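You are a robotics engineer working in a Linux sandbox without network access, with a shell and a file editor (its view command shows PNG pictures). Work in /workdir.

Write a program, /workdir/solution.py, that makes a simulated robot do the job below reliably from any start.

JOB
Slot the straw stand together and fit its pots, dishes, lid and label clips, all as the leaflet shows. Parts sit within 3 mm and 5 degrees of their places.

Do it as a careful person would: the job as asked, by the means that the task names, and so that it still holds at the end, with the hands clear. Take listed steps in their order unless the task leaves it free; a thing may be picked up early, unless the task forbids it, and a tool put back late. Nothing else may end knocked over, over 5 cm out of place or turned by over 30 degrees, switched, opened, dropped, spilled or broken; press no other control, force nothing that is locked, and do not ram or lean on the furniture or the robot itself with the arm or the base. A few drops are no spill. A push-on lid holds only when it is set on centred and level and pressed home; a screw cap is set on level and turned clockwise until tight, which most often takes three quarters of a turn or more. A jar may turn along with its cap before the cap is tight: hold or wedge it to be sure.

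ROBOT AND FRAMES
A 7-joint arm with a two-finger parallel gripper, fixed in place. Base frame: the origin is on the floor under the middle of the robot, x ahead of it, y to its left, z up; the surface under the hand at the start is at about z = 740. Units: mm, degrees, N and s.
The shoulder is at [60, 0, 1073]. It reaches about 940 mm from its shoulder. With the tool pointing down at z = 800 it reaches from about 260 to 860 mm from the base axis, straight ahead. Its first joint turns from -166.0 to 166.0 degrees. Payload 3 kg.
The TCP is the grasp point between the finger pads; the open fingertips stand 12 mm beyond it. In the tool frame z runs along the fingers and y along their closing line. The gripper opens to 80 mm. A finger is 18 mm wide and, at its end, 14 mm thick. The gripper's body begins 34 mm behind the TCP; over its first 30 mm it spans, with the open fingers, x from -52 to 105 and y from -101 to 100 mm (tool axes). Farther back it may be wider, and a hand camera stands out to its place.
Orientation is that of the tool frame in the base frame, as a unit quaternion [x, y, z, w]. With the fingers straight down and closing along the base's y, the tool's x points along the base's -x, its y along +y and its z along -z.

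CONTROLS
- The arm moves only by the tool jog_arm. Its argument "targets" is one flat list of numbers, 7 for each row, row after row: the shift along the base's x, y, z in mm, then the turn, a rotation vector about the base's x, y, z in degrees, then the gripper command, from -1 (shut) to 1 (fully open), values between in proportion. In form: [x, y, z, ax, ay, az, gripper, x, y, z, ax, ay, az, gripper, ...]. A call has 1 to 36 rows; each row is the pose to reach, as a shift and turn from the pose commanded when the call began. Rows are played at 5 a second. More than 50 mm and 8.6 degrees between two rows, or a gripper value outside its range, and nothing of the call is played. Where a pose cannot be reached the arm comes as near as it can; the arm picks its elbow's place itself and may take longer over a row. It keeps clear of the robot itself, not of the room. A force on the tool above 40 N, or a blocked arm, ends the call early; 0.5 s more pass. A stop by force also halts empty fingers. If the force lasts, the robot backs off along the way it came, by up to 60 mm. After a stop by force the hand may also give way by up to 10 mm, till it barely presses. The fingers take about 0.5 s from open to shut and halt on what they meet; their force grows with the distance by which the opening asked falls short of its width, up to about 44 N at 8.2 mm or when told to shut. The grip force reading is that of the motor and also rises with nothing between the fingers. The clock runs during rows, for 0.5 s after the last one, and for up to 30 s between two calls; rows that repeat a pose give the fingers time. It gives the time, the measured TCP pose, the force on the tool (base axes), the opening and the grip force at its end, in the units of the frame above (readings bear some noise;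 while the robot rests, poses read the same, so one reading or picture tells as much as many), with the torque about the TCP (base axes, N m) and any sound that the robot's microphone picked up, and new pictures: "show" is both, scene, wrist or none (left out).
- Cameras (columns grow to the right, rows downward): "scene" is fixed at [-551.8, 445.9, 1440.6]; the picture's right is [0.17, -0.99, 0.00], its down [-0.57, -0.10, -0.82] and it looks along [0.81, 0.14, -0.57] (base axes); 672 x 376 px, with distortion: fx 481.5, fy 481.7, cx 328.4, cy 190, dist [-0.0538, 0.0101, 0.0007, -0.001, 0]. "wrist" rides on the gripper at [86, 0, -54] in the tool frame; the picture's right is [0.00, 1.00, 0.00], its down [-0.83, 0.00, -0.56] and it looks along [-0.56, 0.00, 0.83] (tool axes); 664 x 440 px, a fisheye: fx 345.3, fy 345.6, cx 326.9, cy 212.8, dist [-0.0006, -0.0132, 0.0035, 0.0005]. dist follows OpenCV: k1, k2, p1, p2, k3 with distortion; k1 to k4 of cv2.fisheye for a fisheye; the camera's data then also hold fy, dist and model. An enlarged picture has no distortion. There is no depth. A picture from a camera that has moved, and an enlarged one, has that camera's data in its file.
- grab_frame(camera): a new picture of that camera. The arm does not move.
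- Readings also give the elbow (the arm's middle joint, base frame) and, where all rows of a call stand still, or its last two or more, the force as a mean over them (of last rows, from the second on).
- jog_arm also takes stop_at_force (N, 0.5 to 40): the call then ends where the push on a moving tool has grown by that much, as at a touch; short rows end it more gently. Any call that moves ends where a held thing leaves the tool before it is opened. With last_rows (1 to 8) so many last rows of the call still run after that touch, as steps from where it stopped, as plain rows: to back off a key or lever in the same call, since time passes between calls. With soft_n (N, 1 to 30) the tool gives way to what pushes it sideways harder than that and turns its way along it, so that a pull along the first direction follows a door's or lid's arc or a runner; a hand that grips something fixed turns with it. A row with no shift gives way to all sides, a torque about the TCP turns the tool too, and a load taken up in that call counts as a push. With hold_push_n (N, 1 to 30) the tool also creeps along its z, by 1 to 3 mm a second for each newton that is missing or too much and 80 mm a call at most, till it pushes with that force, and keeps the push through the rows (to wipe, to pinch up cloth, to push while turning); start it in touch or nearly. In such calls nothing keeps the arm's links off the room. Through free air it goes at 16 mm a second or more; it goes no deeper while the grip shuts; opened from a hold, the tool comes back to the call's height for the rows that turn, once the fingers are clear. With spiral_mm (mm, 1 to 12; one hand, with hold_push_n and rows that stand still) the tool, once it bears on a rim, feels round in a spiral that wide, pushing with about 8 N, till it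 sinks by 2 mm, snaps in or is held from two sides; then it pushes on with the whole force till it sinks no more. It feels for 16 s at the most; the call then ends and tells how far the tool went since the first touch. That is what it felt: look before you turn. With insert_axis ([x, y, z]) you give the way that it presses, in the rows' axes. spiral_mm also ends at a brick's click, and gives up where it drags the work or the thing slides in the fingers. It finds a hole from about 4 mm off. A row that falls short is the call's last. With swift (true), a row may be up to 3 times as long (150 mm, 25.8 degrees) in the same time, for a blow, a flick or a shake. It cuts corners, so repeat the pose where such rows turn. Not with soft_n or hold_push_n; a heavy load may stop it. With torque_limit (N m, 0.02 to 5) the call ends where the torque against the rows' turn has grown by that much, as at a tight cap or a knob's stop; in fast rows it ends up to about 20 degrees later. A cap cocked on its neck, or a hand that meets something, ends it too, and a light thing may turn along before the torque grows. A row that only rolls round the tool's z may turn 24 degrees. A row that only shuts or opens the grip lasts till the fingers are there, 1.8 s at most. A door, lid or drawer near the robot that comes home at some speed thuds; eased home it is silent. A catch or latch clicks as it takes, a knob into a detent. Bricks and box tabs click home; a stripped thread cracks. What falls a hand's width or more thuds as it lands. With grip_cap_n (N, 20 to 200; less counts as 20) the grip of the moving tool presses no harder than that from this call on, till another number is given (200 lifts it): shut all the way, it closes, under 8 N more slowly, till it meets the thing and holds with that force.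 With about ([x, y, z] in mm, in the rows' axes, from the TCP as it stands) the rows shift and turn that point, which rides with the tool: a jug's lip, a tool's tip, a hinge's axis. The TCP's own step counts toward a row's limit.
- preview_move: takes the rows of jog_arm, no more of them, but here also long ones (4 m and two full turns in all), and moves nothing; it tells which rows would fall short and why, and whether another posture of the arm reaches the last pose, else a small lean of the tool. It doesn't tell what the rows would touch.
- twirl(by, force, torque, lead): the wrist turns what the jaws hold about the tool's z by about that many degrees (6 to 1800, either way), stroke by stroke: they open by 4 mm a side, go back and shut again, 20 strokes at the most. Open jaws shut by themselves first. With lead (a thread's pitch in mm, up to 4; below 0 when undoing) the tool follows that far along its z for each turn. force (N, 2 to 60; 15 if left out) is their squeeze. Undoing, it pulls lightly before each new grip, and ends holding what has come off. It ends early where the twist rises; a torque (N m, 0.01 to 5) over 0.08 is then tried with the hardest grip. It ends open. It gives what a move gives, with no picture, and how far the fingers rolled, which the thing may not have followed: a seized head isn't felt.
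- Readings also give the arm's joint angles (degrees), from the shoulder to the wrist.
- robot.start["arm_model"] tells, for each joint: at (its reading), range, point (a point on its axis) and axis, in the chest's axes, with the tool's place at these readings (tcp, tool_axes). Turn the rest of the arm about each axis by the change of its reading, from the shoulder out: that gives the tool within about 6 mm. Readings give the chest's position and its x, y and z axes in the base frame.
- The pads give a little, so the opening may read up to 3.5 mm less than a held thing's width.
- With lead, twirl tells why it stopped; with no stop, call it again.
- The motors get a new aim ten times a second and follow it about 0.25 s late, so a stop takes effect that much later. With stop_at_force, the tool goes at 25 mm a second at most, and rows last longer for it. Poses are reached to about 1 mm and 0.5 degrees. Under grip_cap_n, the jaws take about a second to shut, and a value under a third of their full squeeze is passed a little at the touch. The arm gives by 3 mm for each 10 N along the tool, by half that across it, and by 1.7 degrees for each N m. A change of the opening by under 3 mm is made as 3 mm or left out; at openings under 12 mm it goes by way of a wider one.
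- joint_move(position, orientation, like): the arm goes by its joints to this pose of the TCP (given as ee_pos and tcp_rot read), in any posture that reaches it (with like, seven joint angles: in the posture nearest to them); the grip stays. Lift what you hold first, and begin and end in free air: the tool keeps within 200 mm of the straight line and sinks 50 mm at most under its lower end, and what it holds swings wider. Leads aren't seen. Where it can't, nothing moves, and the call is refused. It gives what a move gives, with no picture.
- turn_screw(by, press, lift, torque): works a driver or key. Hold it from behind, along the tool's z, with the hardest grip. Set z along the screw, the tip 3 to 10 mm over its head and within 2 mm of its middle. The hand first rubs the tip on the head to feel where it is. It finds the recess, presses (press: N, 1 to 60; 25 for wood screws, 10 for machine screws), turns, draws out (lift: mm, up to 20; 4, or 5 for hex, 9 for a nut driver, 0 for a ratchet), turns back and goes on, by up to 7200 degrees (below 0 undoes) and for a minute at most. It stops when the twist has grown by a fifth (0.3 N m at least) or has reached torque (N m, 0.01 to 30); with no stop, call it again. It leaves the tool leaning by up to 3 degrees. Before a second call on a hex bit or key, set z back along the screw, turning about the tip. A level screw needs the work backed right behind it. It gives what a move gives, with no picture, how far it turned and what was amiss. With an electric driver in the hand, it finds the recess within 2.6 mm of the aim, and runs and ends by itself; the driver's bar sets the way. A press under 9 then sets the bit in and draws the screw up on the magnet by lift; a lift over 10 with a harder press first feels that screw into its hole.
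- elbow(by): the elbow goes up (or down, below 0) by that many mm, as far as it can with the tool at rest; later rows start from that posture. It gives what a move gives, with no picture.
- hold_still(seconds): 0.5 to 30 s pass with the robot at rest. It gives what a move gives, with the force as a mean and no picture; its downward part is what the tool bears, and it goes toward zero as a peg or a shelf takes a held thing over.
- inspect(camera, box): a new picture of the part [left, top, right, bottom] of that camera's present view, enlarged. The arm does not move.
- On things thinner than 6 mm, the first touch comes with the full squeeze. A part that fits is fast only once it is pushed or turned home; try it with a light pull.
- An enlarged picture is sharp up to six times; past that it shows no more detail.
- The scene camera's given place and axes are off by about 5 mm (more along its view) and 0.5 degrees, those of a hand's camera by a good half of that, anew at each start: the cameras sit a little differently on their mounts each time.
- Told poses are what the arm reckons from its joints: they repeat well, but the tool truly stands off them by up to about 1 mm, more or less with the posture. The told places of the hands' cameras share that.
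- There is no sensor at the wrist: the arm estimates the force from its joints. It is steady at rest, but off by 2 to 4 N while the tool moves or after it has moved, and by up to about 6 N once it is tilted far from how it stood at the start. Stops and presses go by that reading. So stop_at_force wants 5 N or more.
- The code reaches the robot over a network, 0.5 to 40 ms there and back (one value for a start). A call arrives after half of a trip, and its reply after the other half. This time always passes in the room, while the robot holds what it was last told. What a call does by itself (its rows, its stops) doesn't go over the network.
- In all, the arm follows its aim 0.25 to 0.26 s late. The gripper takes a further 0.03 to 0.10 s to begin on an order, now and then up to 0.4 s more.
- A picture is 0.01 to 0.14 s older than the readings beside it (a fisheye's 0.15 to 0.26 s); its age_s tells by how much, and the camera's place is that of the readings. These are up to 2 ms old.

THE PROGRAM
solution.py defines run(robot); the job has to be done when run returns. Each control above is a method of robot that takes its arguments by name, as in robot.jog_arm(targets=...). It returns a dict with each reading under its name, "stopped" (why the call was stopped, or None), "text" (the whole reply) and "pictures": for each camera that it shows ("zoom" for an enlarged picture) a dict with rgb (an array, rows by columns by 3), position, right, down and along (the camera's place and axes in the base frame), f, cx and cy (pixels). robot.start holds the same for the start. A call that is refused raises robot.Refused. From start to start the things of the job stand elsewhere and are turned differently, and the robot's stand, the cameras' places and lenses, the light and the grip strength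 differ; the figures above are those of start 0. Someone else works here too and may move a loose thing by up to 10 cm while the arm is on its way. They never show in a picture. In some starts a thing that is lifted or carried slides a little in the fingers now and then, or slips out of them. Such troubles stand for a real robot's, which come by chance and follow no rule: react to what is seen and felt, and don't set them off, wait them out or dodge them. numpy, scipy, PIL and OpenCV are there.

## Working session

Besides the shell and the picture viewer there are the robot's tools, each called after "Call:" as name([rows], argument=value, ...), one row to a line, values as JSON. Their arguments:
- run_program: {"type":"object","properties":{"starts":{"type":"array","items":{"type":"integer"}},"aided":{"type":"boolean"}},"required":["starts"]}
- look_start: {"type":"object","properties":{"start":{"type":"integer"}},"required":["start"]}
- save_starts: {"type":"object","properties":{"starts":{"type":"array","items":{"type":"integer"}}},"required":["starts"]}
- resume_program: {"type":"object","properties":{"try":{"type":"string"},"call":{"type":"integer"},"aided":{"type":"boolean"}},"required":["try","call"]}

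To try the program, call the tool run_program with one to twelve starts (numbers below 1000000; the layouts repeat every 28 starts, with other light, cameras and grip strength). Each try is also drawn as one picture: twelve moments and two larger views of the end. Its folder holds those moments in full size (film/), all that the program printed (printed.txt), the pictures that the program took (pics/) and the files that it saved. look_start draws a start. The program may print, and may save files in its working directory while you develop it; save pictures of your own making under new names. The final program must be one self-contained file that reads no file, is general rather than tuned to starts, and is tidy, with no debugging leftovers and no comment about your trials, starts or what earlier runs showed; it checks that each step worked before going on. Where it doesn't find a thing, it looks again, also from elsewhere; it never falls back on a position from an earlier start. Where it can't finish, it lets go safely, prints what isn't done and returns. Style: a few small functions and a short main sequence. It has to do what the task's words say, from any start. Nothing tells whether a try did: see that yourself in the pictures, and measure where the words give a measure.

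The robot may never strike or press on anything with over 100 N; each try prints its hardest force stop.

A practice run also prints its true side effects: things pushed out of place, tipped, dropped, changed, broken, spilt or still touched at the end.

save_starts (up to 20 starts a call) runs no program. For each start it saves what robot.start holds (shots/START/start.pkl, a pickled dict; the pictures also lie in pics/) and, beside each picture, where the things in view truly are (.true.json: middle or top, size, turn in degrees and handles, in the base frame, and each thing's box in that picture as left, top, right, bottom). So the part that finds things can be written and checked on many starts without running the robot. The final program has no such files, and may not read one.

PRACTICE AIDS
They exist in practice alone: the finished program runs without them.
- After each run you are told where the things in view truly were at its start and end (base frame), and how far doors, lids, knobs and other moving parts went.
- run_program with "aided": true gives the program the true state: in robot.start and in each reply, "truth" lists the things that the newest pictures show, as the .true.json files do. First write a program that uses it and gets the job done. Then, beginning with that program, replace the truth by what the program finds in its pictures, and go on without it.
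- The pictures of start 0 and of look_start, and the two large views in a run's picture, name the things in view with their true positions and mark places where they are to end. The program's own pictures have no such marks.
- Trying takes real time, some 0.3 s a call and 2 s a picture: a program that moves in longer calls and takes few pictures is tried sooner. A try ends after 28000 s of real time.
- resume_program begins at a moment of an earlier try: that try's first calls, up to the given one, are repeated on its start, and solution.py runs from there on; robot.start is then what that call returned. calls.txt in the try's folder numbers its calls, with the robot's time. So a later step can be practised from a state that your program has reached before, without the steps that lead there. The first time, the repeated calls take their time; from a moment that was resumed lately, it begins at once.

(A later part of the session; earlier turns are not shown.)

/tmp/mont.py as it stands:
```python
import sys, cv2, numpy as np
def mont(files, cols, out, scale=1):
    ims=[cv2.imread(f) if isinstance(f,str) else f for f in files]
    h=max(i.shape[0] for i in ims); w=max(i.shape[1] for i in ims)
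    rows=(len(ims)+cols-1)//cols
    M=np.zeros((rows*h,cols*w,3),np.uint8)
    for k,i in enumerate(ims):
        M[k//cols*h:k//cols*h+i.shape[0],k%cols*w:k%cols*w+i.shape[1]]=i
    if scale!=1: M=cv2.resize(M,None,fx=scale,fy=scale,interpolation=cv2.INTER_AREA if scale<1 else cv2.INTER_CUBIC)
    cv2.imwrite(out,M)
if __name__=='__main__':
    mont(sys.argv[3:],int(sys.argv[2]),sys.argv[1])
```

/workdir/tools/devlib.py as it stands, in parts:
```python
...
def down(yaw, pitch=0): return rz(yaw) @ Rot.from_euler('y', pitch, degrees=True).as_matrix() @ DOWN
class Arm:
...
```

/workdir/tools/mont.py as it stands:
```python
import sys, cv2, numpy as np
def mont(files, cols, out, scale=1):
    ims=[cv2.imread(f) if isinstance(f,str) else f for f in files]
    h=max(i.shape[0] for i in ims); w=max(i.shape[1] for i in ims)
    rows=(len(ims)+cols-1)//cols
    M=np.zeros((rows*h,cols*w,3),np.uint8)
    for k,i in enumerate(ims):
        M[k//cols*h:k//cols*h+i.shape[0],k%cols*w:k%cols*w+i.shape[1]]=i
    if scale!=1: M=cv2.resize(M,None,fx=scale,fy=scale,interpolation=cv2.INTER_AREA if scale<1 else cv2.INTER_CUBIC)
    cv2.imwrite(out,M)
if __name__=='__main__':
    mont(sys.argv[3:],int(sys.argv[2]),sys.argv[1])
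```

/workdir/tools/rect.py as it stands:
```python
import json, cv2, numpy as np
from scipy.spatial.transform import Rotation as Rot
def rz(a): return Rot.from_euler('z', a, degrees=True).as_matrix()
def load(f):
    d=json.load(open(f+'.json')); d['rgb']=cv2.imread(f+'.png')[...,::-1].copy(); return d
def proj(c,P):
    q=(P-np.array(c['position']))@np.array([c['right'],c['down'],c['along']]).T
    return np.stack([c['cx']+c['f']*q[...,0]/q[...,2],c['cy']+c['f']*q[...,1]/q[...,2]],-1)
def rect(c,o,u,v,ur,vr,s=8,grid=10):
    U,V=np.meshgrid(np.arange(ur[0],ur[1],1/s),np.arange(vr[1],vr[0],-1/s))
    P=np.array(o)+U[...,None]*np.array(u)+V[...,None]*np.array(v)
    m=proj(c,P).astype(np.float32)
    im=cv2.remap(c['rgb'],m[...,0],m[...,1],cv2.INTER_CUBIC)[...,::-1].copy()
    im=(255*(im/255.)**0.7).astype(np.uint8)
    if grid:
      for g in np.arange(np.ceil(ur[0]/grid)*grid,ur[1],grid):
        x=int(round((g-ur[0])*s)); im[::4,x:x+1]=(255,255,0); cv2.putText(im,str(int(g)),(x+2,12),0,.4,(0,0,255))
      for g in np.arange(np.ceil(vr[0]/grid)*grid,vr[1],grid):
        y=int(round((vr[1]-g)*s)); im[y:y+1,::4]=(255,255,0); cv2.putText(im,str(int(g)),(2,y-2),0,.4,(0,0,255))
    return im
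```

Call:
run_program(starts=[0], aided=true)

```text
start 0: the program ran to its end; ended at 18 s after 18 calls; force stops 0; side effects: none; picture: runs/006_start0/film.png
truly, at the start (base frame, mm): stand base middle [457.0, 560.0, 749.0], turned -155.0 degrees; cross panel middle [189.0, 699.0, 798.0], turned -66.0 degrees; low slotted board middle [532.0, 290.0, 766.0], turned -46.0 degrees; cross panel middle [211.0, 651.0, 798.0], turned -66.0 degrees; medium slotted board middle [570.0, 326.0, 781.0], turned -46.0 degrees; cross panel middle [232.0, 604.0, 798.0], turned -66.0 degrees; tall slotted board middle [607.0, 362.0, 808.0], turned -46.0 degrees; green straw pot middle [180.0, 395.0, 790.0], turned -9.0 degrees; sugar dish middle [361.0, 210.0, 763.0], turned 155.0 degrees; green label clip middle [-18.0, 641.0, 757.0], turned 144.0 degrees; yellow straw pot middle [108.0, 760.0, 790.0], turned 125.0 degrees; sugar dish middle [270.0, 455.0, 763.0], turned -32.0 degrees; yellow label clip middle [34.0, 680.0, 757.0], turned -126.0 degrees; dish lid middle [299.0, 288.0, 754.0], turned -68.0 degrees; board rest middle [570.0, 326.0, 751.0], turned -46.0 degrees
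truly, at the end (base frame, mm): stand base middle [457.0, 560.0, 749.0], turned -155.0 degrees; cross panel middle [189.0, 699.0, 798.0], turned -66.0 degrees; low slotted board middle [532.0, 290.0, 766.0], turned -46.0 degrees; cross panel middle [211.0, 651.0, 798.0], turned -66.0 degrees; medium slotted board middle [570.0, 326.0, 781.0], turned -46.0 degrees; cross panel middle [232.0, 604.0, 798.0], turned -66.0 degrees; tall slotted board middle [607.0, 362.0, 808.0], turned -46.0 degrees; green straw pot middle [180.0, 395.0, 790.0], turned -9.0 degrees; sugar dish middle [361.0, 210.0, 763.0], turned 155.0 degrees; green label clip middle [-18.0, 641.0, 757.0], turned 144.0 degrees; yellow straw pot middle [108.0, 760.0, 790.0], turned 125.0 degrees; sugar dish middle [270.0, 455.0, 763.0], turned -32.0 degrees; yellow label clip middle [34.0, 680.0, 757.0], turned -126.0 degrees; dish lid middle [299.0, 288.0, 754.0], turned -68.0 degrees; panel rest middle [211.0, 651.0, 751.0], turned 24.0 degrees
time_s: 2.9
ee_pos: [149.4, 519.9, 980.1]
tcp_rot: [-0.049, 0.963, -0.013, -0.266]
contact_force: [1.0, 0.6, -0.6]
mean force: [0.68, 0.55, -0.63]
moment: [0.06, -0.04, -0.14]
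finger_gap: 79.9
grip_force: 0.1
joint angles: [54.2, 10.5, 18.0, 120.1, 27.5, 65.8, 51.6]
elbow: [118.0, 124.1, 1369.1]
joints allow a turn about the tool's z of: [70.0, -260.0]
chest position: [0.1, -0.1, 1073.0]
chest axes: [[1.0, 0.0, 0.0], [0.0, 1.0, 0.0], [0.0, 0.0, 1.0]]
time_s: 5.1
ee_pos: [149.5, 519.9, 980.1]
tcp_rot: [-0.05, 0.963, -0.014, -0.266]
contact_force: [0.9, 0.5, -0.6]
mean force: [1.0, 0.5, -0.63]
moment: [0.07, -0.05, -0.16]
finger_gap: 0.0
grip_force: 33.5
joint angles: [54.2, 10.5, 18.0, 120.1, 27.4, 65.8, 51.6]
elbow: [118.0, 124.1, 1369.1]
joints allow a turn about the tool's z of: [70.0, -260.0]
chest position: [0.1, -0.1, 1073.0]
chest axes: [[1.0, 0.0, 0.0], [0.0, 1.0, 0.0], [0.0, 0.0, 1.0]]
time_s: 8.6
ee_pos: [150.1, 520.5, 979.9]
tcp_rot: [0.717, -0.645, -0.178, 0.197]
contact_force: [0.5, -0.3, -0.4]
mean force: [0.57, -0.25, -0.59]
moment: [0.1, -0.09, -0.08]
finger_gap: 0.0
grip_force: 33.4
joint angles: [47.3, 11.1, 25.2, 120.1, 26.0, 65.3, -37.6]
elbow: [124.9, 122.0, 1369.1]
joints allow a turn about the tool's z of: [160.0, -170.0]
chest position: [0.1, -0.1, 1073.0]
chest axes: [[1.0, 0.0, 0.0], [0.0, 1.0, 0.0], [0.0, 0.0, 1.0]]
-1 0.0 33.8
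-0.8 8.2 0.0
-0.5 20.1 0.1
0 40.1 0.0
1 79.9 0.0
```

```bash
cd /workdir; python3 - <<'EOF'
import sys,glob; sys.path.insert(0,'tools')
from rect import *
from mont import mont
f=[x[:-4] for x in sorted(glob.glob('runs/006_start0/pics/*zoom.png'))]
print(f)
c=load(f[0]); P=np.array([150.,520,980])
d=P+[0,0,40]-np.array(c['position']); d/=np.linalg.norm(d); s=np.cross([0,0,1],d); s/=np.linalg.norm(s); u=np.cross(d,s)
a=rect(c,P,s,u,(-110,110),(-25,95),4)
b=rect(load(f[1]),P,s,u,(-55,55),(-20,45),8)
e=rect(load(f[2]),P,s,u,(-110,110),(-25,115),4)
g=rect(load(f[3]),P,s,u,(-55,55),(-20,50),8)
mont([a,b,e,g],2,'pics/m1.png')
mont([x+'.png' for x in f[4:]],3,'pics/m2.png',.6)
EOF
```

```text
['runs/006_start0/pics/002_zoom', 'runs/006_start0/pics/005_zoom', 'runs/006_start0/pics/007_zoom', 'runs/006_start0/pics/008_zoom', 'runs/006_start0/pics/009_zoom', 'runs/006_start0/pics/012_zoom', 'runs/006_start0/pics/014_zoom', 'runs/006_start0/pics/016_zoom', 'runs/006_start0/pics/019_zoom', 'runs/006_start0/pics/021_zoom']
```

View /workdir/pics/m1.png

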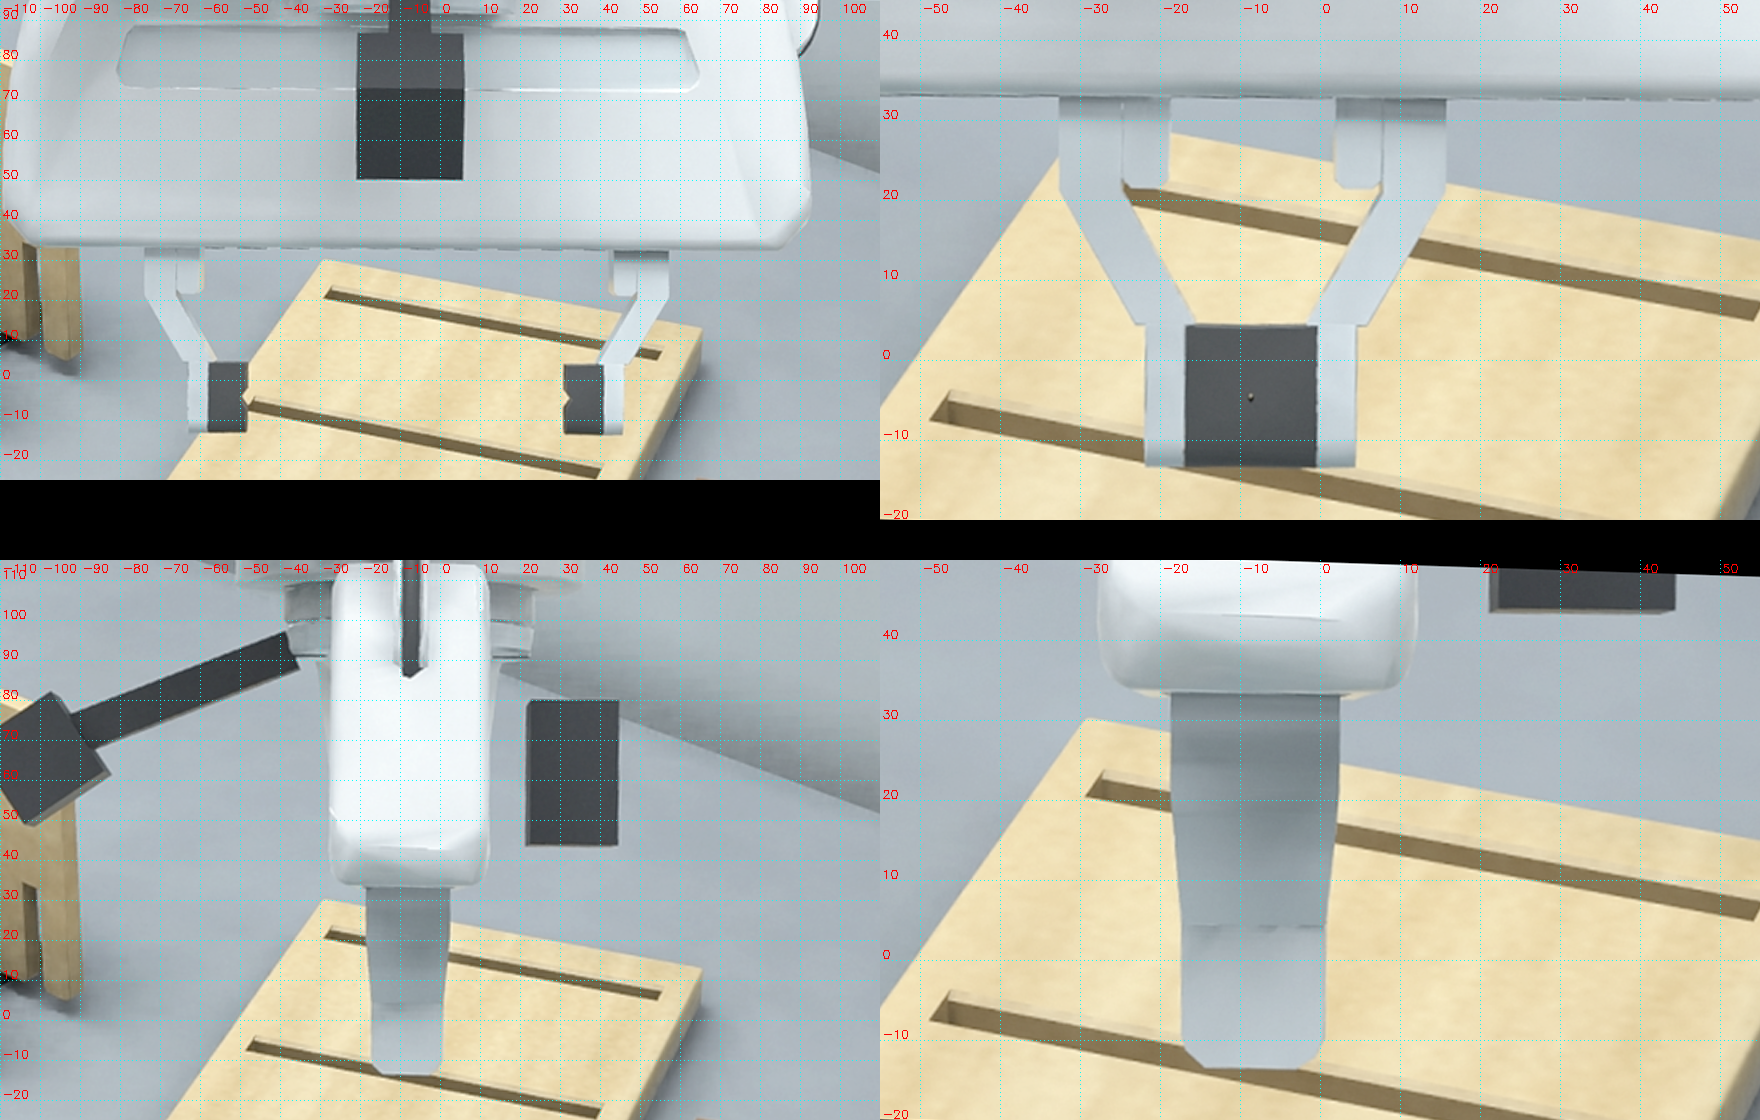

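```bash
cd /workdir; python3 - <<'EOF'
import sys,glob,pickle; sys.path.insert(0,'tools')
from rect import *
from mont import mont
P='runs/004_start0/pics/'
Z=[0,0,1]
ims=[]
R=rz(-9); o=np.array([180,395,740.])
ims.append(rect(load(P+'062_zoom'),o+[0,0,100],R[:,0],R[:,1],(-45,45),(-33,33),7))
ims.append(rect(load(P+'057_zoom'),o-R[:,1]*26,R[:,0],Z,(-45,45),(-10,56),7))
R=rz(155); o=np.array([361,210,740.])
ims.append(rect(load(P+'076_zoom'),o+[0,0,46],R[:,0],R[:,1],(-45,45),(-33,33),7))
ims.append(rect(load(P+'072_zoom'),o+R[:,1]*18,R[:,0],Z,(-45,45),(-10,56),7))
R=rz(-68); o=np.array([299,288,740.])
ims.append(rect(load(P+'086_zoom'),o-R[:,1]*18,R[:,0],Z,(-45,45),(-20,46),7))
R=rz(144); o=np.array([-18,641,740.])
ims.append(rect(load(P+'096_zoom'),o-R[:,0]*31,R[:,1],Z,(-22.5,22.5),(-5,28),14,5))
mont(ims,3,'pics/m1.png')
for s in range(20):
    d=pickle.load(open(f'shots/{s}/start.pkl','rb')); c=d['pictures']['wrist']
    R=Rot.from_quat(d['tcp_rot']).as_matrix()
    print(s,np.round(R.T@(c['position']-np.array(d['ee_pos'])),1),np.round(R.T@c['along'],3),np.round(R.T@c['right'],3),c['f'],c['cx'],c['cy'],c['fy'],c['dist'],c['rgb'].shape)
print(c['position'],c['right'])
EOF
```

```text
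0 [ 86.1   0.3 -54.1] [-0.563  0.002  0.826] [ 0.001  1.    -0.001] 345.3 326.9 212.8 345.6 [-0.0006 -0.0132  0.0035  0.0005] (440, 664, 3)
1 [ 85.7  -0.5 -54.2] [-0.562 -0.     0.827] [-0.001  1.    -0.   ] 345.3 326.9 212.8 345.6 [-0.0006 -0.0132  0.0035  0.0005] (440, 664, 3)
2 [ 86.5  -0.5 -54.4] [-0.56  -0.001  0.828] [-0.001  1.     0.001] 345.3 326.9 212.8 345.6 [-0.0006 -0.0132  0.0035  0.0005] (440, 664, 3)
3 [ 85.6  -0.7 -52.3] [-0.564 -0.002  0.826] [-0.002  1.     0.001] 345.3 326.9 212.8 345.6 [-0.0006 -0.0132  0.0035  0.0005] (440, 664, 3)
4 [ 85.7  -0.5 -54. ] [-0.562 -0.001  0.827] [-0.001  1.     0.001] 345.3 326.9 212.8 345.6 [-0.0006 -0.0132  0.0035  0.0005] (440, 664, 3)
5 [ 86.1  -0.1 -54.3] [-0.562 -0.001  0.827] [-0.     1.     0.001] 345.3 326.9 212.8 345.6 [-0.0006 -0.0132  0.0035  0.0005] (440, 664, 3)
6 [ 86.7  -0.5 -54.4] [-0.561 -0.001  0.828] [-0.001  1.     0.001] 345.3 326.9 212.8 345.6 [-0.0006 -0.0132  0.0035  0.0005] (440, 664, 3)
7 [ 86.5   0.6 -53.9] [-0.563  0.     0.826] [0.001 1.    0.   ] 345.3 326.9 212.8 345.6 [-0.0006 -0.0132  0.0035  0.0005] (440, 664, 3)
8 [ 85.7  -0.8 -54.1] [-0.561 -0.     0.828] [0.001 1.    0.001] 345.3 326.9 212.8 345.6 [-0.0006 -0.0132  0.0035  0.0005] (440, 664, 3)
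9 [ 86.7  -0.5 -54.3] [-0.563 -0.     0.827] [0.    1.    0.001] 345.3 326.9 212.8 345.6 [-0.0006 -0.0132  0.0035  0.0005] (440, 664, 3)
10 [ 86.    0.6 -54.2] [-0.562  0.001  0.827] [-0.001  1.    -0.002] 345.3 326.9 212.8 345.6 [-0.0006 -0.0132  0.0035  0.0005] (440, 664, 3)
11 [ 86.6   0.  -54.1] [-0.563 -0.     0.826] [-0.001  1.     0.   ] 345.3 326.9 212.8 345.6 [-0.0006 -0.0132  0.0035  0.0005] (440, 664, 3)
12 [ 85.6  -0.5 -54.1] [-0.562 -0.     0.827] [0. 1. 0.] 345.3 326.9 212.8 345.6 [-0.0006 -0.0132  0.0035  0.0005] (440, 664, 3)
13 [ 85.8  -0.1 -54.3] [-0.564  0.     0.826] [-0.001  1.    -0.001] 345.3 326.9 212.8 345.6 [-0.0006 -0.0132  0.0035  0.0005] (440, 664, 3)
14 [ 86.2   0.6 -54.2] [-0.562  0.001  0.827] [ 0.001  1.    -0.   ] 345.3 326.9 212.8 345.6 [-0.0006 -0.0132  0.0035  0.0005] (440, 664, 3)
15 [ 86.9  -0.3 -53.9] [-0.561  0.001  0.828] [ 0.001  1.    -0.   ] 345.3 326.9 212.8 345.6 [-0.0006 -0.0132  0.0035  0.0005] (440, 664, 3)
16 [ 86.    0.5 -54.3] [-0.563  0.     0.827] [0. 1. 0.] 345.3 326.9 212.8 345.6 [-0.0006 -0.0132  0.0035  0.0005] (440, 664, 3)
17 [ 86.1  -0.8 -53.8] [-0.563  0.002  0.826] [ 0.     1.    -0.002] 345.3 326.9 212.8 345.6 [-0.0006 -0.0132  0.0035  0.0005] (440, 664, 3)
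18 [ 86.2   0.2 -54.5] [-0.561  0.001  0.828] [ 0.001  1.    -0.001] 345.3 326.9 212.8 345.6 [-0.0006 -0.0132  0.0035  0.0005] (440, 664, 3)
19 [ 86.3  -0.8 -54.1] [-0.562 -0.001  0.827] [-0.002  1.     0.   ] 345.3 326.9 212.8 345.6 [-0.0006 -0.0132  0.0035  0.0005] (440, 664, 3)
[ 338.2  234.4 1066.6] [-3.e-04  1.e+00 -0.e+00]
```

View /workdir/pics/m1.png

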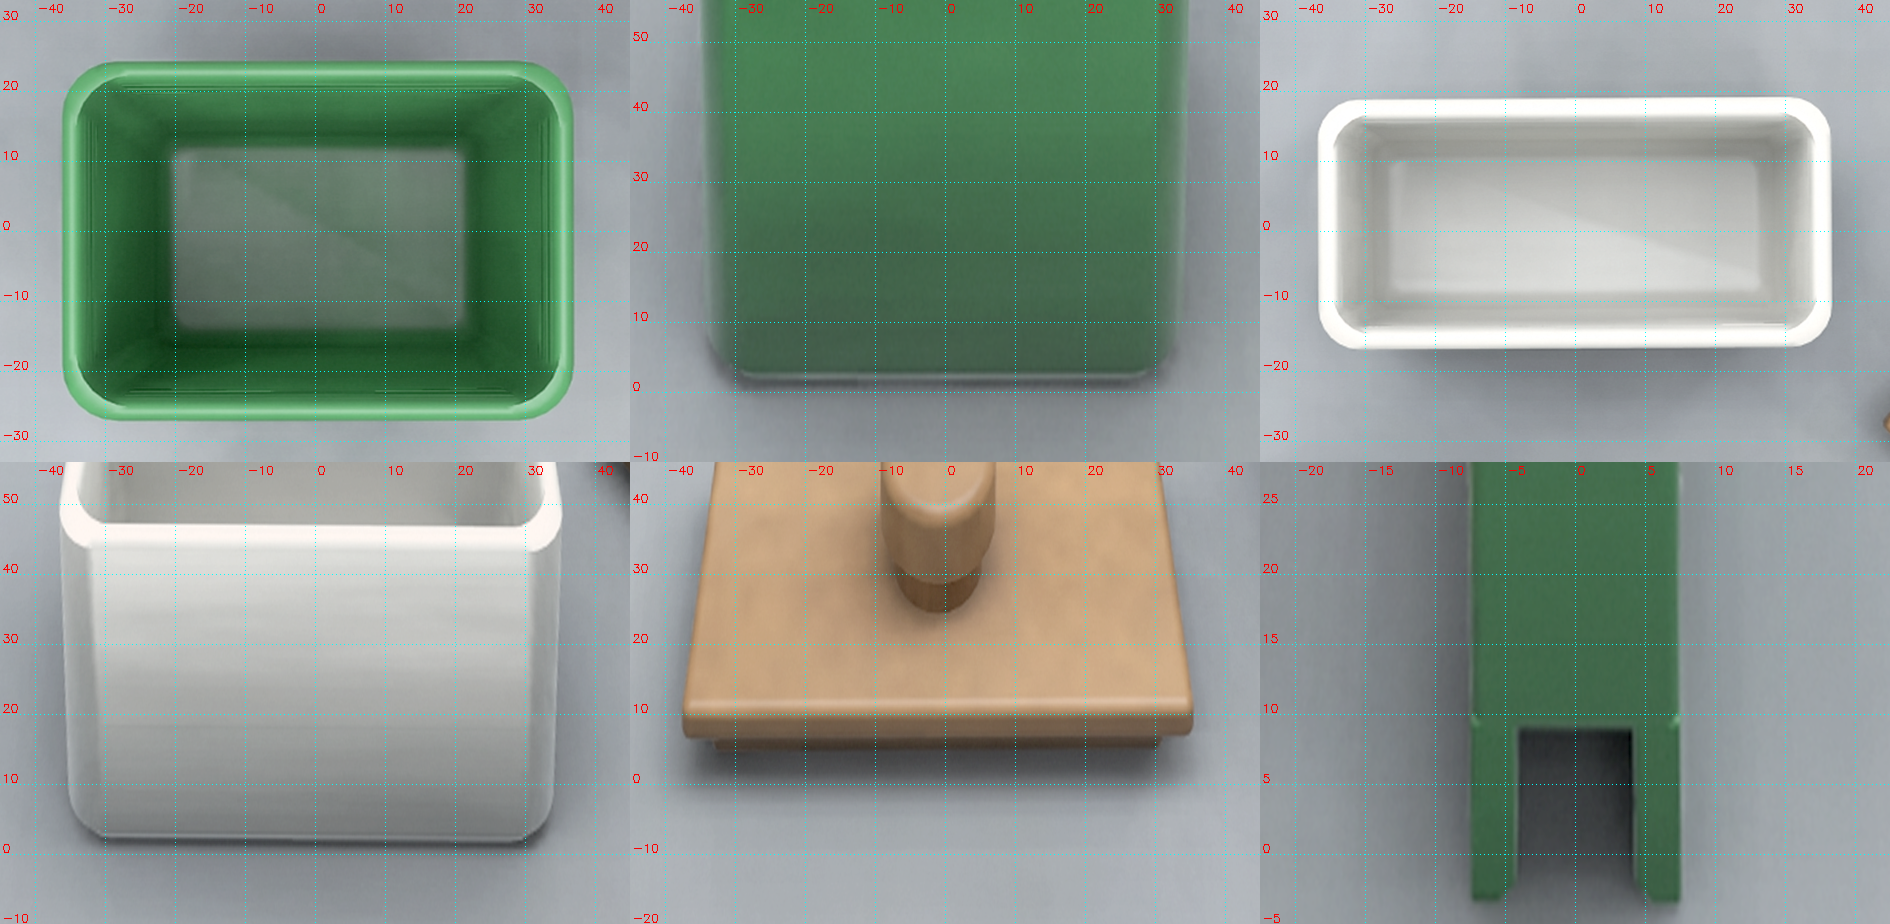

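```bash
cd /workdir; cat > tools/e4.py <<'EOF'
def polar(a, r, b, z, rel, pitch=0, **kw):
    p = a.p - [60, 0, 0]; r0 = np.hypot(p[0], p[1]); b0 = np.degrees(np.arctan2(p[1], p[0])); z0 = p[2]
    if not hasattr(a, 'rel'): a.rel, a.pitch = -b0, 0
    n = int(np.ceil(max(abs(r - r0) / 30, abs(b - b0) / 2.8, abs(z - z0) / 30, (abs(rel - a.rel + b - b0) + abs(pitch - a.pitch)) / 8, 1)))
    P = []
    for t in np.arange(1, n + 1) / n:
        bb = b0 + (b - b0) * t; rr = r0 + (r - r0) * t
        P.append((np.array([60 + rr * np.cos(np.radians(bb)), rr * np.sin(np.radians(bb)), z0 + (z - z0) * t]), down(bb + a.rel + (rel - a.rel) * t, a.pitch + (pitch - a.pitch) * t)))
    P += [P[-1]] * 2
    for i in range(0, len(P), 36):
        rows = [[*(p - a.p), *Rot.from_matrix(R @ a.R.T).as_rotvec(degrees=True), a.g] for p, R in P[i:i + 36]]
        a.last = a.r.jog_arm(targets=[float(v) for r in rows for v in r], **(kw if i + 36 >= len(P) else {}))
        a.p, a.R = P[i:i + 36][-1]
        if a.last['stopped']: print(a.last['stopped'])
    a.rel, a.pitch = rel, pitch
    return a.last
def run(robot):
    a = Arm(robot); log = {'start': robot.start, 'survey': [], 'calib': []}
    T = {t['name']: t for t in robot.start['truth']}
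    c = np.array(T['stand base']['centre']); b = np.degrees(np.arctan2(c[1], c[0] - 60)); r = np.hypot(c[1], c[0] - 60)
    for d in (50, 30, 10, -10, -30, -50):
        log['survey'].append(polar(a, 600, b + d, 1120, 90, 20, show='wrist'))
    for rel, z in ((180, 1000), (180, 880), (90, 880), (0, 880), (-90, 880)):
        m = polar(a, r, b, z, rel, 0)
        log['calib'].append((m, robot.inspect(camera='wrist', box=[112, 5, 542, 435])))
    log['full'] = robot.inspect(camera='wrist', box=[0, 0, 664, 440])
    pickle.dump(log, open('log.pkl', 'wb'))
EOF
cat tools/devlib.py tools/e4.py > solution.py
```

```text
(no output)
```

Call:
run_program(starts=[0,1,2,7,9,14,16,18], aided=true)

```text
start 0: the program ran to its end; ended at 36 s after 17 calls; force stops 0; side effects: none; picture: runs/007_start0/film.png
truly, at the start (base frame, mm): stand base middle [457.0, 560.0, 749.0], turned -155.0 degrees; cross panel middle [189.0, 699.0, 798.0], turned -66.0 degrees; low slotted board middle [532.0, 290.0, 766.0], turned -46.0 degrees; cross panel middle [211.0, 651.0, 798.0], turned -66.0 degrees; medium slotted board middle [570.0, 326.0, 781.0], turned -46.0 degrees; cross panel middle [232.0, 604.0, 798.0], turned -66.0 degrees; tall slotted board middle [607.0, 362.0, 808.0], turned -46.0 degrees; green straw pot middle [180.0, 395.0, 790.0], turned -9.0 degrees; sugar dish middle [361.0, 210.0, 763.0], turned 155.0 degrees; green label clip middle [-18.0, 641.0, 757.0], turned 144.0 degrees; yellow straw pot middle [108.0, 760.0, 790.0], turned 125.0 degrees; sugar dish middle [270.0, 455.0, 763.0], turned -32.0 degrees; yellow label clip middle [34.0, 680.0, 757.0], turned -126.0 degrees; dish lid middle [299.0, 288.0, 754.0], turned -68.0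 degrees; board rest middle [570.0, 326.0, 751.0], turned -46.0 degrees
truly, at the end (base frame, mm): stand base middle [457.0, 560.0, 749.0], turned -155.0 degrees; cross panel middle [189.0, 699.0, 798.0], turned -66.0 degrees; low slotted board middle [532.0, 290.0, 766.0], turned -46.0 degrees; cross panel middle [211.0, 651.0, 798.0], turned -66.0 degrees; medium slotted board middle [570.0, 326.0, 781.0], turned -46.0 degrees; cross panel middle [232.0, 604.0, 798.0], turned -66.0 degrees; tall slotted board middle [607.0, 362.0, 808.0], turned -46.0 degrees; green straw pot middle [180.0, 395.0, 790.0], turned -9.0 degrees; sugar dish middle [361.0, 210.0, 763.0], turned 155.0 degrees; green label clip middle [-18.0, 641.0, 757.0], turned 144.0 degrees; yellow straw pot middle [108.0, 760.0, 790.0], turned 125.0 degrees; sugar dish middle [270.0, 455.0, 763.0], turned -32.0 degrees; yellow label clip middle [34.0, 680.0, 757.0], turned -126.0 degrees; dish lid middle [299.0, 288.0, 754.0], turned -68.0 degrees; board rest middle [570.0, 326.0, 751.0], turned -46.0 degrees; panel rest middle [211.0, 651.0, 751.0], turned 24.0 degrees

start 1: the program ran to its end; ended at 36 s after 17 calls; force stops 0; side effects: none; picture: runs/007_start1/film.png
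truly, at the start (base frame, mm): stand base middle [548.0, 436.0, 749.0], turned -43.0 degrees; cross panel middle [365.0, 700.0, 798.0], turned -23.0 degrees; low slotted board middle [677.0, 196.0, 766.0], turned -35.0 degrees; cross panel middle [413.0, 679.0, 798.0], turned -23.0 degrees; medium slotted board middle [707.0, 239.0, 781.0], turned -35.0 degrees; cross panel middle [461.0, 659.0, 798.0], turned -23.0 degrees; tall slotted board middle [737.0, 281.0, 808.0], turned -35.0 degrees; green straw pot middle [295.0, 519.0, 790.0], turned -55.0 degrees; sugar dish middle [722.0, 474.0, 763.0], turned -95.0 degrees; green label clip middle [239.0, 606.0, 757.0], turned -154.0 degrees; yellow straw pot middle [301.0, 824.0, 790.0], turned -102.0 degrees; sugar dish middle [364.0, 384.0, 763.0], turned 173.0 degrees; yellow label clip middle [209.0, 685.0, 757.0], turned 62.0 degrees; dish lid middle [436.0, 330.0, 754.0], turned 65.0 degrees
truly, at the end (base frame, mm): stand base middle [548.0, 436.0, 749.0], turned -43.0 degrees; cross panel middle [365.0, 700.0, 798.0], turned -23.0 degrees; low slotted board middle [677.0, 196.0, 766.0], turned -35.0 degrees; cross panel middle [413.0, 679.0, 798.0], turned -23.0 degrees; medium slotted board middle [707.0, 239.0, 781.0], turned -35.0 degrees; cross panel middle [461.0, 659.0, 798.0], turned -23.0 degrees; tall slotted board middle [737.0, 281.0, 808.0], turned -35.0 degrees; green straw pot middle [295.0, 519.0, 790.0], turned -55.0 degrees; sugar dish middle [722.0, 474.0, 763.0], turned -95.0 degrees; green label clip middle [239.0, 606.0, 757.0], turned -154.0 degrees; yellow straw pot middle [301.0, 824.0, 790.0], turned -102.0 degrees; sugar dish middle [364.0, 384.0, 763.0], turned 173.0 degrees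; yellow label clip middle [209.0, 685.0, 757.0], turned 62.0 degrees; dish lid middle [436.0, 330.0, 754.0], turned 65.0 degrees; board rest middle [707.0, 239.0, 751.0], turned -35.0 degrees; panel rest middle [413.0, 679.0, 751.0], turned 67.0 degrees

start 2: the program ran to its end; ended at 36 s after 17 calls; force stops 0; side effects: none; picture: runs/007_start2/film.png
truly, at the start (base frame, mm): stand base middle [435.0, 364.0, 749.0], turned -49.0 degrees; cross panel middle [311.0, 667.0, 798.0], turned -40.0 degrees; low slotted board middle [649.0, 154.0, 766.0], turned -47.0 degrees; cross panel middle [351.0, 634.0, 798.0], turned -40.0 degrees; medium slotted board middle [687.0, 190.0, 781.0], turned -47.0 degrees; cross panel middle [391.0, 600.0, 798.0], turned -40.0 degrees; tall slotted board middle [725.0, 225.0, 808.0], turned -47.0 degrees; green straw pot middle [306.0, 298.0, 790.0], turned 153.0 degrees; sugar dish middle [682.0, 471.0, 763.0], turned -63.0 degrees; green label clip middle [507.0, 533.0, 757.0], turned -7.0 degrees; yellow straw pot middle [242.0, 505.0, 790.0], turned 179.0 degrees; sugar dish middle [637.0, 45.0, 763.0], turned 66.0 degrees; yellow label clip middle [169.0, 782.0, 757.0], turned 68.0 degrees; dish lid middle [565.0, 139.0, 754.0], turned 151.0 degrees; panel rest middle [351.0, 634.0, 751.0], turned 50.0 degrees
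truly, at the end (base frame, mm): stand base middle [435.0, 364.0, 749.0], turned -49.0 degrees; low slotted board middle [649.0, 154.0, 766.0], turned -47.0 degrees; medium slotted board middle [687.0, 190.0, 781.0], turned -47.0 degrees; cross panel middle [391.0, 600.0, 798.0], turned -40.0 degrees; tall slotted board middle [725.0, 225.0, 808.0], turned -47.0 degrees; green straw pot middle [306.0, 298.0, 790.0], turned 153.0 degrees; sugar dish middle [682.0, 471.0, 763.0], turned -63.0 degrees; green label clip middle [507.0, 533.0, 757.0], turned -7.0 degrees; yellow straw pot middle [242.0, 505.0, 790.0], turned 179.0 degrees; sugar dish middle [637.0, 45.0, 763.0], turned 66.0 degrees; dish lid middle [565.0, 139.0, 754.0], turned 151.0 degrees; panel rest middle [351.0, 634.0, 751.0], turned 50.0 degrees; board rest middle [687.0, 190.0, 751.0], turned -47.0 degrees

start 7: the program ran to its end; ended at 35 s after 17 calls; force stops 0; side effects: none; picture: runs/007_start7/film.png
truly, at the start (base frame, mm): stand base middle [598.0, 344.0, 749.0], turned 139.0 degrees; cross panel middle [389.0, 537.0, 798.0], turned -42.0 degrees; low slotted board middle [744.0, 96.0, 766.0], turned -52.0 degrees; cross panel middle [427.0, 502.0, 798.0], turned -42.0 degrees; medium slotted board middle [785.0, 129.0, 781.0], turned -52.0 degrees; cross panel middle [466.0, 467.0, 798.0], turned -42.0 degrees; tall slotted board middle [825.0, 161.0, 808.0], turned -52.0 degrees; green straw pot middle [266.0, 471.0, 790.0], turned -87.0 degrees; sugar dish middle [451.0, 252.0, 763.0], turned -137.0 degrees; green label clip middle [574.0, 568.0, 757.0], turned -29.0 degrees; yellow straw pot middle [453.0, 653.0, 790.0], turned -139.0 degrees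; sugar dish middle [845.0, 428.0, 763.0], turned -34.0 degrees; yellow label clip middle [387.0, 352.0, 757.0], turned -11.0 degrees; dish lid middle [568.0, 186.0, 754.0], turned 144.0 degrees; panel rest middle [427.0, 502.0, 751.0], turned 48.0 degrees
truly, at the end (base frame, mm): stand base middle [598.0, 344.0, 749.0], turned 139.0 degrees; low slotted board middle [744.0, 96.0, 766.0], turned -52.0 degrees; medium slotted board middle [785.0, 129.0, 781.0], turned -52.0 degrees; cross panel middle [466.0, 467.0, 798.0], turned -42.0 degrees; tall slotted board middle [825.0, 161.0, 808.0], turned -52.0 degrees; green straw pot middle [266.0, 471.0, 790.0], turned -87.0 degrees; sugar dish middle [451.0, 252.0, 763.0], turned -137.0 degrees; green label clip middle [574.0, 568.0, 757.0], turned -29.0 degrees; yellow straw pot middle [453.0, 653.0, 790.0], turned -139.0 degrees; sugar dish middle [845.0, 428.0, 763.0], turned -34.0 degrees; yellow label clip middle [387.0, 352.0, 757.0], turned -11.0 degrees; dish lid middle [568.0, 186.0, 754.0], turned 144.0 degrees; panel rest middle [427.0, 502.0, 751.0], turned 48.0 degrees; board rest middle [785.0, 129.0, 751.0], turned -52.0 degrees; leaflet middle [629.0, 770.0, 873.0], turned -33.0 degrees

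start 9: the program ran to its end; ended at 34 s after 17 calls; force stops 0; side effects: none; picture: runs/007_start9/film.png
truly, at the start (base frame, mm): stand base middle [823.0, -178.0, 749.0], turned -91.0 degrees; cross panel middle [779.0, 130.0, 798.0], turned -84.0 degrees; low slotted board middle [674.0, -442.0, 766.0], turned -70.0 degrees; cross panel middle [784.0, 79.0, 798.0], turned -84.0 degrees; medium slotted board middle [723.0, -424.0, 781.0], turned -70.0 degrees; cross panel middle [790.0, 27.0, 798.0], turned -84.0 degrees; tall slotted board middle [772.0, -407.0, 808.0], turned -70.0 degrees; green straw pot middle [754.0, 293.0, 790.0], turned -177.0 degrees; sugar dish middle [583.0, -261.0, 763.0], turned -69.0 degrees; green label clip middle [608.0, -86.0, 757.0], turned 56.0 degrees; yellow straw pot middle [620.0, 64.0, 790.0], turned 102.0 degrees; sugar dish middle [589.0, -401.0, 763.0], turned 89.0 degrees; yellow label clip middle [813.0, 212.0, 757.0], turned -65.0 degrees; dish lid middle [661.0, -181.0, 754.0], turned 112.0 degrees
truly, at the end (base frame, mm): stand base middle [823.0, -178.0, 749.0], turned -91.0 degrees; low slotted board middle [674.0, -442.0, 766.0], turned -70.0 degrees; medium slotted board middle [723.0, -424.0, 781.0], turned -70.0 degrees; cross panel middle [790.0, 27.0, 798.0], turned -84.0 degrees; tall slotted board middle [772.0, -407.0, 808.0], turned -70.0 degrees; sugar dish middle [583.0, -261.0, 763.0], turned -69.0 degrees; green label clip middle [608.0, -86.0, 757.0], turned 56.0 degrees; yellow straw pot middle [620.0, 64.0, 790.0], turned 102.0 degrees; sugar dish middle [589.0, -401.0, 763.0], turned 89.0 degrees; dish lid middle [661.0, -181.0, 754.0], turned 112.0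 degrees; panel rest middle [784.0, 79.0, 751.0], turned 6.0 degrees; board rest middle [723.0, -424.0, 751.0], turned -70.0 degrees

start 14: the program ran to its end; ended at 36 s after 17 calls; force stops 0; side effects: none; picture: runs/007_start14/film.png
truly, at the start (base frame, mm): stand base middle [576.0, 464.0, 749.0], turned -40.0 degrees; cross panel middle [378.0, 692.0, 798.0], turned -41.0 degrees; low slotted board middle [747.0, 207.0, 766.0], turned -11.0 degrees; cross panel middle [417.0, 658.0, 798.0], turned -41.0 degrees; medium slotted board middle [757.0, 258.0, 781.0], turned -11.0 degrees; cross panel middle [456.0, 624.0, 798.0], turned -41.0 degrees; tall slotted board middle [767.0, 309.0, 808.0], turned -11.0 degrees; green straw pot middle [310.0, 458.0, 790.0], turned -31.0 degrees; sugar dish middle [491.0, 335.0, 763.0], turned -29.0 degrees; green label clip middle [361.0, 527.0, 757.0], turned -65.0 degrees; yellow straw pot middle [206.0, 810.0, 790.0], turned -16.0 degrees; sugar dish middle [590.0, 189.0, 763.0], turned -104.0 degrees; yellow label clip middle [234.0, 527.0, 757.0], turned 147.0 degrees; dish lid middle [390.0, 336.0, 754.0], turned -30.0 degrees
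truly, at the end (base frame, mm): stand base middle [576.0, 464.0, 749.0], turned -40.0 degrees; cross panel middle [378.0, 692.0, 798.0], turned -41.0 degrees; low slotted board middle [747.0, 207.0, 766.0], turned -11.0 degrees; cross panel middle [417.0, 658.0, 798.0], turned -41.0 degrees; medium slotted board middle [757.0, 258.0, 781.0], turned -11.0 degrees; cross panel middle [456.0, 624.0, 798.0], turned -41.0 degrees; tall slotted board middle [767.0, 309.0, 808.0], turned -11.0 degrees; green straw pot middle [310.0, 458.0, 790.0], turned -31.0 degrees; sugar dish middle [491.0, 335.0, 763.0], turned -29.0 degrees; green label clip middle [361.0, 527.0, 757.0], turned -65.0 degrees; yellow straw pot middle [206.0, 810.0, 790.0], turned -16.0 degrees; sugar dish middle [590.0, 189.0, 763.0], turned -104.0 degrees; yellow label clip middle [234.0, 527.0, 757.0], turned 147.0 degrees; dish lid middle [390.0, 336.0, 754.0], turned -30.0 degrees; panel rest middle [417.0, 658.0, 751.0], turned 49.0 degrees; board rest middle [757.0, 258.0, 751.0], turned -11.0 degrees

start 16: the program ran to its end; ended at 36 s after 17 calls; force stops 0; side effects: none; picture: runs/007_start16/film.png
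truly, at the start (base frame, mm): stand base middle [479.0, 458.0, 749.0], turned 35.0 degrees; cross panel middle [278.0, 613.0, 798.0], turned -28.0 degrees; low slotted board middle [682.0, 215.0, 766.0], turned -16.0 degrees; cross panel middle [324.0, 588.0, 798.0], turned -28.0 degrees; medium slotted board middle [696.0, 265.0, 781.0], turned -16.0 degrees; cross panel middle [370.0, 564.0, 798.0], turned -28.0 degrees; tall slotted board middle [711.0, 315.0, 808.0], turned -16.0 degrees; green straw pot middle [246.0, 448.0, 790.0], turned -85.0 degrees; sugar dish middle [415.0, 223.0, 763.0], turned -95.0 degrees; green label clip middle [241.0, 701.0, 757.0], turned 152.0 degrees; yellow straw pot middle [147.0, 524.0, 790.0], turned -72.0 degrees; sugar dish middle [581.0, 40.0, 763.0], turned 134.0 degrees; yellow label clip middle [53.0, 613.0, 757.0], turned -156.0 degrees; dish lid middle [329.0, 361.0, 754.0], turned -14.0 degrees; panel rest middle [324.0, 588.0, 751.0], turned 62.0 degrees
truly, at the end (base frame, mm): stand base middle [479.0, 458.0, 749.0], turned 35.0 degrees; cross panel middle [278.0, 613.0, 798.0], turned -28.0 degrees; low slotted board middle [682.0, 215.0, 766.0], turned -16.0 degrees; cross panel middle [324.0, 588.0, 798.0], turned -28.0 degrees; medium slotted board middle [696.0, 265.0, 781.0], turned -16.0 degrees; cross panel middle [370.0, 564.0, 798.0], turned -28.0 degrees; tall slotted board middle [711.0, 315.0, 808.0], turned -16.0 degrees; green straw pot middle [246.0, 448.0, 790.0], turned -85.0 degrees; sugar dish middle [415.0, 223.0, 763.0], turned -95.0 degrees; green label clip middle [241.0, 701.0, 757.0], turned 152.0 degrees; yellow straw pot middle [147.0, 524.0, 790.0], turned -72.0 degrees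; sugar dish middle [581.0, 40.0, 763.0], turned 134.0 degrees; yellow label clip middle [53.0, 613.0, 757.0], turned -156.0 degrees; dish lid middle [329.0, 361.0, 754.0], turned -14.0 degrees; panel rest middle [324.0, 588.0, 751.0], turned 62.0 degrees; board rest middle [696.0, 265.0, 751.0], turned -16.0 degrees

start 18: the program ran to its end; ended at 35 s after 17 calls; force stops 0; side effects: none; picture: runs/007_start18/film.png
truly, at the start (base frame, mm): stand base middle [581.0, 355.0, 749.0], turned -30.0 degrees; cross panel middle [370.0, 552.0, 798.0], turned -37.0 degrees; low slotted board middle [743.0, 135.0, 766.0], turned -60.0 degrees; cross panel middle [412.0, 520.0, 798.0], turned -37.0 degrees; medium slotted board middle [788.0, 161.0, 781.0], turned -60.0 degrees; cross panel middle [454.0, 489.0, 798.0], turned -37.0 degrees; tall slotted board middle [833.0, 187.0, 808.0], turned -60.0 degrees; green straw pot middle [355.0, 384.0, 790.0], turned -44.0 degrees; sugar dish middle [640.0, 17.0, 763.0], turned -32.0 degrees; green label clip middle [517.0, 590.0, 757.0], turned 96.0 degrees; yellow straw pot middle [235.0, 618.0, 790.0], turned 105.0 degrees; sugar dish middle [659.0, 103.0, 763.0], turned 132.0 degrees; yellow label clip middle [369.0, 715.0, 757.0], turned -102.0 degrees; dish lid middle [273.0, 452.0, 754.0], turned -127.0 degrees; panel rest middle [412.0, 520.0, 751.0], turned 53.0 degrees
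truly, at the end (base frame, mm): stand base middle [581.0, 355.0, 749.0], turned -30.0 degrees; low slotted board middle [743.0, 135.0, 766.0], turned -60.0 degrees; medium slotted board middle [788.0, 161.0, 781.0], turned -60.0 degrees; cross panel middle [454.0, 489.0, 798.0], turned -37.0 degrees; tall slotted board middle [833.0, 187.0, 808.0], turned -60.0 degrees; green straw pot middle [355.0, 384.0, 790.0], turned -44.0 degrees; sugar dish middle [640.0, 17.0, 763.0], turned -32.0 degrees; green label clip middle [517.0, 590.0, 757.0], turned 96.0 degrees; yellow straw pot middle [235.0, 618.0, 790.0], turned 105.0 degrees; sugar dish middle [659.0, 103.0, 763.0], turned 132.0 degrees; yellow label clip middle [369.0, 715.0, 757.0], turned -102.0 degrees; dish lid middle [273.0, 452.0, 754.0], turned -127.0 degrees; panel rest middle [412.0, 520.0, 751.0], turned 53.0 degrees; board rest middle [788.0, 161.0, 751.0], turned -60.0 degrees; leaflet middle [634.0, 757.0, 873.0], turned -27.0 degrees
```

```bash
cd /workdir; ls runs; python3 - <<'EOF'
import sys,glob,pickle,numpy as np; sys.path.insert(0,'tools')
from rect import *
from mont import mont
fs=sorted(glob.glob('runs/*/log.pkl'))
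for f in fs[:2]:
    L=pickle.load(open(f,'rb'))
    for d,c in [(m,m['pictures']['wrist']) for m in L['survey']]+[(m,z['pictures']['zoom']) for m,z in L['calib']]:
        R=Rot.from_quat(d['tcp_rot']).as_matrix()
        print(np.round(R.T@(c['position']-np.array(d['ee_pos'])),1),np.round(R.T@c['along'],3),np.round(R.T@c['right'],3),c['f'],c['cx'],c['cy'],d['joint angles'])
print(L['calib'][0][1].keys(), L['calib'][0][1]['text'], {k:v for k,v in L['full']['pictures']['zoom'].items() if k!='rgb'},L['full']['pictures']['zoom']['rgb'].shape)
for m in L['survey']:
    for t in m['truth']:
        if t['name']=='leaflet': print(t)
L=pickle.load(open(fs[1],'rb'))
mont([m['pictures']['wrist']['rgb'][...,::-1] for m in L['survey']]+[z['pictures']['zoom']['rgb'][112:552,:,::-1] for m,z in L['calib'][:3]],3,'pics/m1.png',.8)
EOF
```

```text
002_start0
003_start0
004_start0
005_start0
006_start0
007_start0
007_start1
007_start14
007_start16
007_start18
007_start2
007_start7
007_start9
[ 86.3  -0.7 -54.3] [-0.561  0.001  0.828] [ 0.002  1.    -0.   ] 345.3 326.9 212.8 [74.1, 10.8, 39.6, 100.9, -27.4, 75.8, -73.2]
[ 86.1  -0.5 -54.1] [-0.562  0.001  0.827] [0.001 1.    0.   ] 345.3 326.9 212.8 [61.8, 9.7, 31.0, 101.1, -25.7, 75.0, -74.5]
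[ 85.9  -0.5 -54.2] [-0.562 -0.     0.827] [0.002 1.    0.001] 345.3 326.9 212.8 [49.8, 9.0, 22.2, 101.3, -24.1, 74.4, -75.4]
[ 85.7  -0.6 -54. ] [-0.562  0.001  0.827] [ 0.001  1.    -0.   ] 345.3 326.9 212.8 [44.8, 8.7, 6.3, 101.0, -21.7, 74.2, -77.1]
[ 85.7  -0.6 -54.3] [-0.562 -0.001  0.827] [0.001 1.    0.001] 345.3 326.9 212.8 [32.9, 8.3, -2.5, 101.5, -20.4, 73.3, -77.8]
[ 85.8  -0.3 -54.2] [-0.563  0.     0.826] [0.001 1.    0.   ] 345.3 326.9 212.8 [21.0, 8.6, -11.2, 101.4, -19.2, 73.1, -78.7]
[ 86.7  -0.2 -54.2] [-0.561  0.001  0.828] [ 0.     1.    -0.001] 377.7 331.6 316.2 [37.9, 29.4, 20.6, 89.7, -11.3, 62.9, -173.6]
[ 86.8   0.1 -54.3] [-0.561  0.001  0.828] [0.002 1.    0.   ] 377.7 331.6 316.2 [39.9, 38.2, 17.4, 94.1, -14.0, 49.9, -171.9]
[ 86.   -0.6 -54. ] [-0.562  0.     0.827] [ 0.001  1.    -0.   ] 377.7 331.6 316.2 [53.2, 36.8, 1.7, 94.1, -1.3, 49.4, -89.4]
[ 85.6   0.5 -53.9] [-0.563  0.     0.826] [ 0.  1. -0.] 377.7 331.6 316.2 [66.6, 37.5, -13.9, 94.5, 11.2, 49.2, -6.8]
[ 86.4   0.8 -54.2] [-0.562  0.     0.827] [0.001 1.    0.   ] 377.7 331.6 316.2 [80.6, 41.3, -30.9, 93.8, 25.6, 51.9, 75.4]
[ 86.3   0.3 -54.1] [-0.563 -0.001  0.827] [-0.001  1.     0.001] 345.3 326.9 212.8 [68.1, 9.9, 31.9, 100.9, -25.8, 75.2, -74.3]
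[ 86.8   0.3 -54. ] [-0.563 -0.001  0.826] [-0.001  1.     0.001] 345.3 326.9 212.8 [56.0, 9.2, 23.3, 101.0, -24.3, 74.8, -75.4]
[ 87.1  -0.  -53.7] [-0.565  0.001  0.825] [-0.     1.    -0.001] 345.3 326.9 212.8 [44.1, 8.6, 14.4, 101.4, -22.9, 73.9, -76.2]
[ 87.1  -0.1 -53.6] [-0.564  0.     0.826] [-0.     1.    -0.001] 345.3 326.9 212.8 [32.5, 8.3, 5.4, 101.6, -21.3, 73.4, -77.5]
[ 86.6  -0.3 -54.2] [-0.563  0.002  0.826] [ 0.001  1.    -0.002] 345.3 326.9 212.8 [27.1, 8.6, -10.2, 101.4, -19.0, 73.2, -78.5]
[ 86.5  -0.3 -54.3] [-0.563  0.001  0.826] [-0.001  1.    -0.002] 345.3 326.9 212.8 [15.1, 8.7, -18.7, 101.8, -18.0, 72.6, -79.4]
[ 86.3   0.5 -54. ] [-0.562 -0.002  0.827] [-0.001  1.     0.001] 377.7 331.6 316.2 [30.2, 22.7, 13.2, 98.8, -5.9, 59.5, -176.3]
[ 86.2   0.9 -54.2] [-0.562 -0.002  0.827] [-0.002  1.     0.001] 377.7 331.6 316.2 [32.0, 32.2, 10.7, 102.8, -8.0, 45.9, -175.0]
[ 86.8  -0.2 -54.1] [-0.563 -0.001  0.826] [0.001 1.    0.001] 377.7 331.6 316.2 [46.0, 31.6, -4.6, 103.4, 3.6, 45.1, -92.5]
[ 86.1  -0.9 -54.2] [-0.562  0.001  0.827] [-0.     1.    -0.002] 377.7 331.6 316.2 [60.2, 33.6, -20.4, 102.7, 15.1, 46.5, -9.3]
[ 85.6  -0.2 -54.1] [-0.56  -0.     0.828] [0. 1. 0.] 377.7 331.6 316.2 [74.2, 38.0, -36.6, 102.2, 29.1, 49.5, 72.3]
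dict_keys(['stopped', 'text', '1.09 times; it has an f, cx and cy of its own', 'truth', 'pictures']) 1.09 times; it has an f, cx and cy of its own {'position': array([490.7, 499.4, 934.4]), 'right': array([0.7466, 0.6652, 0.0018]), 'down': array([ 0.5506, -0.6194,  0.5597]), 'along': array([ 0.3734, -0.417 , -0.8287]), 'f': 154.8, 'cx': 331.8, 'cy': 331.8, 'age_s': 0.249} (664, 664, 3)
```

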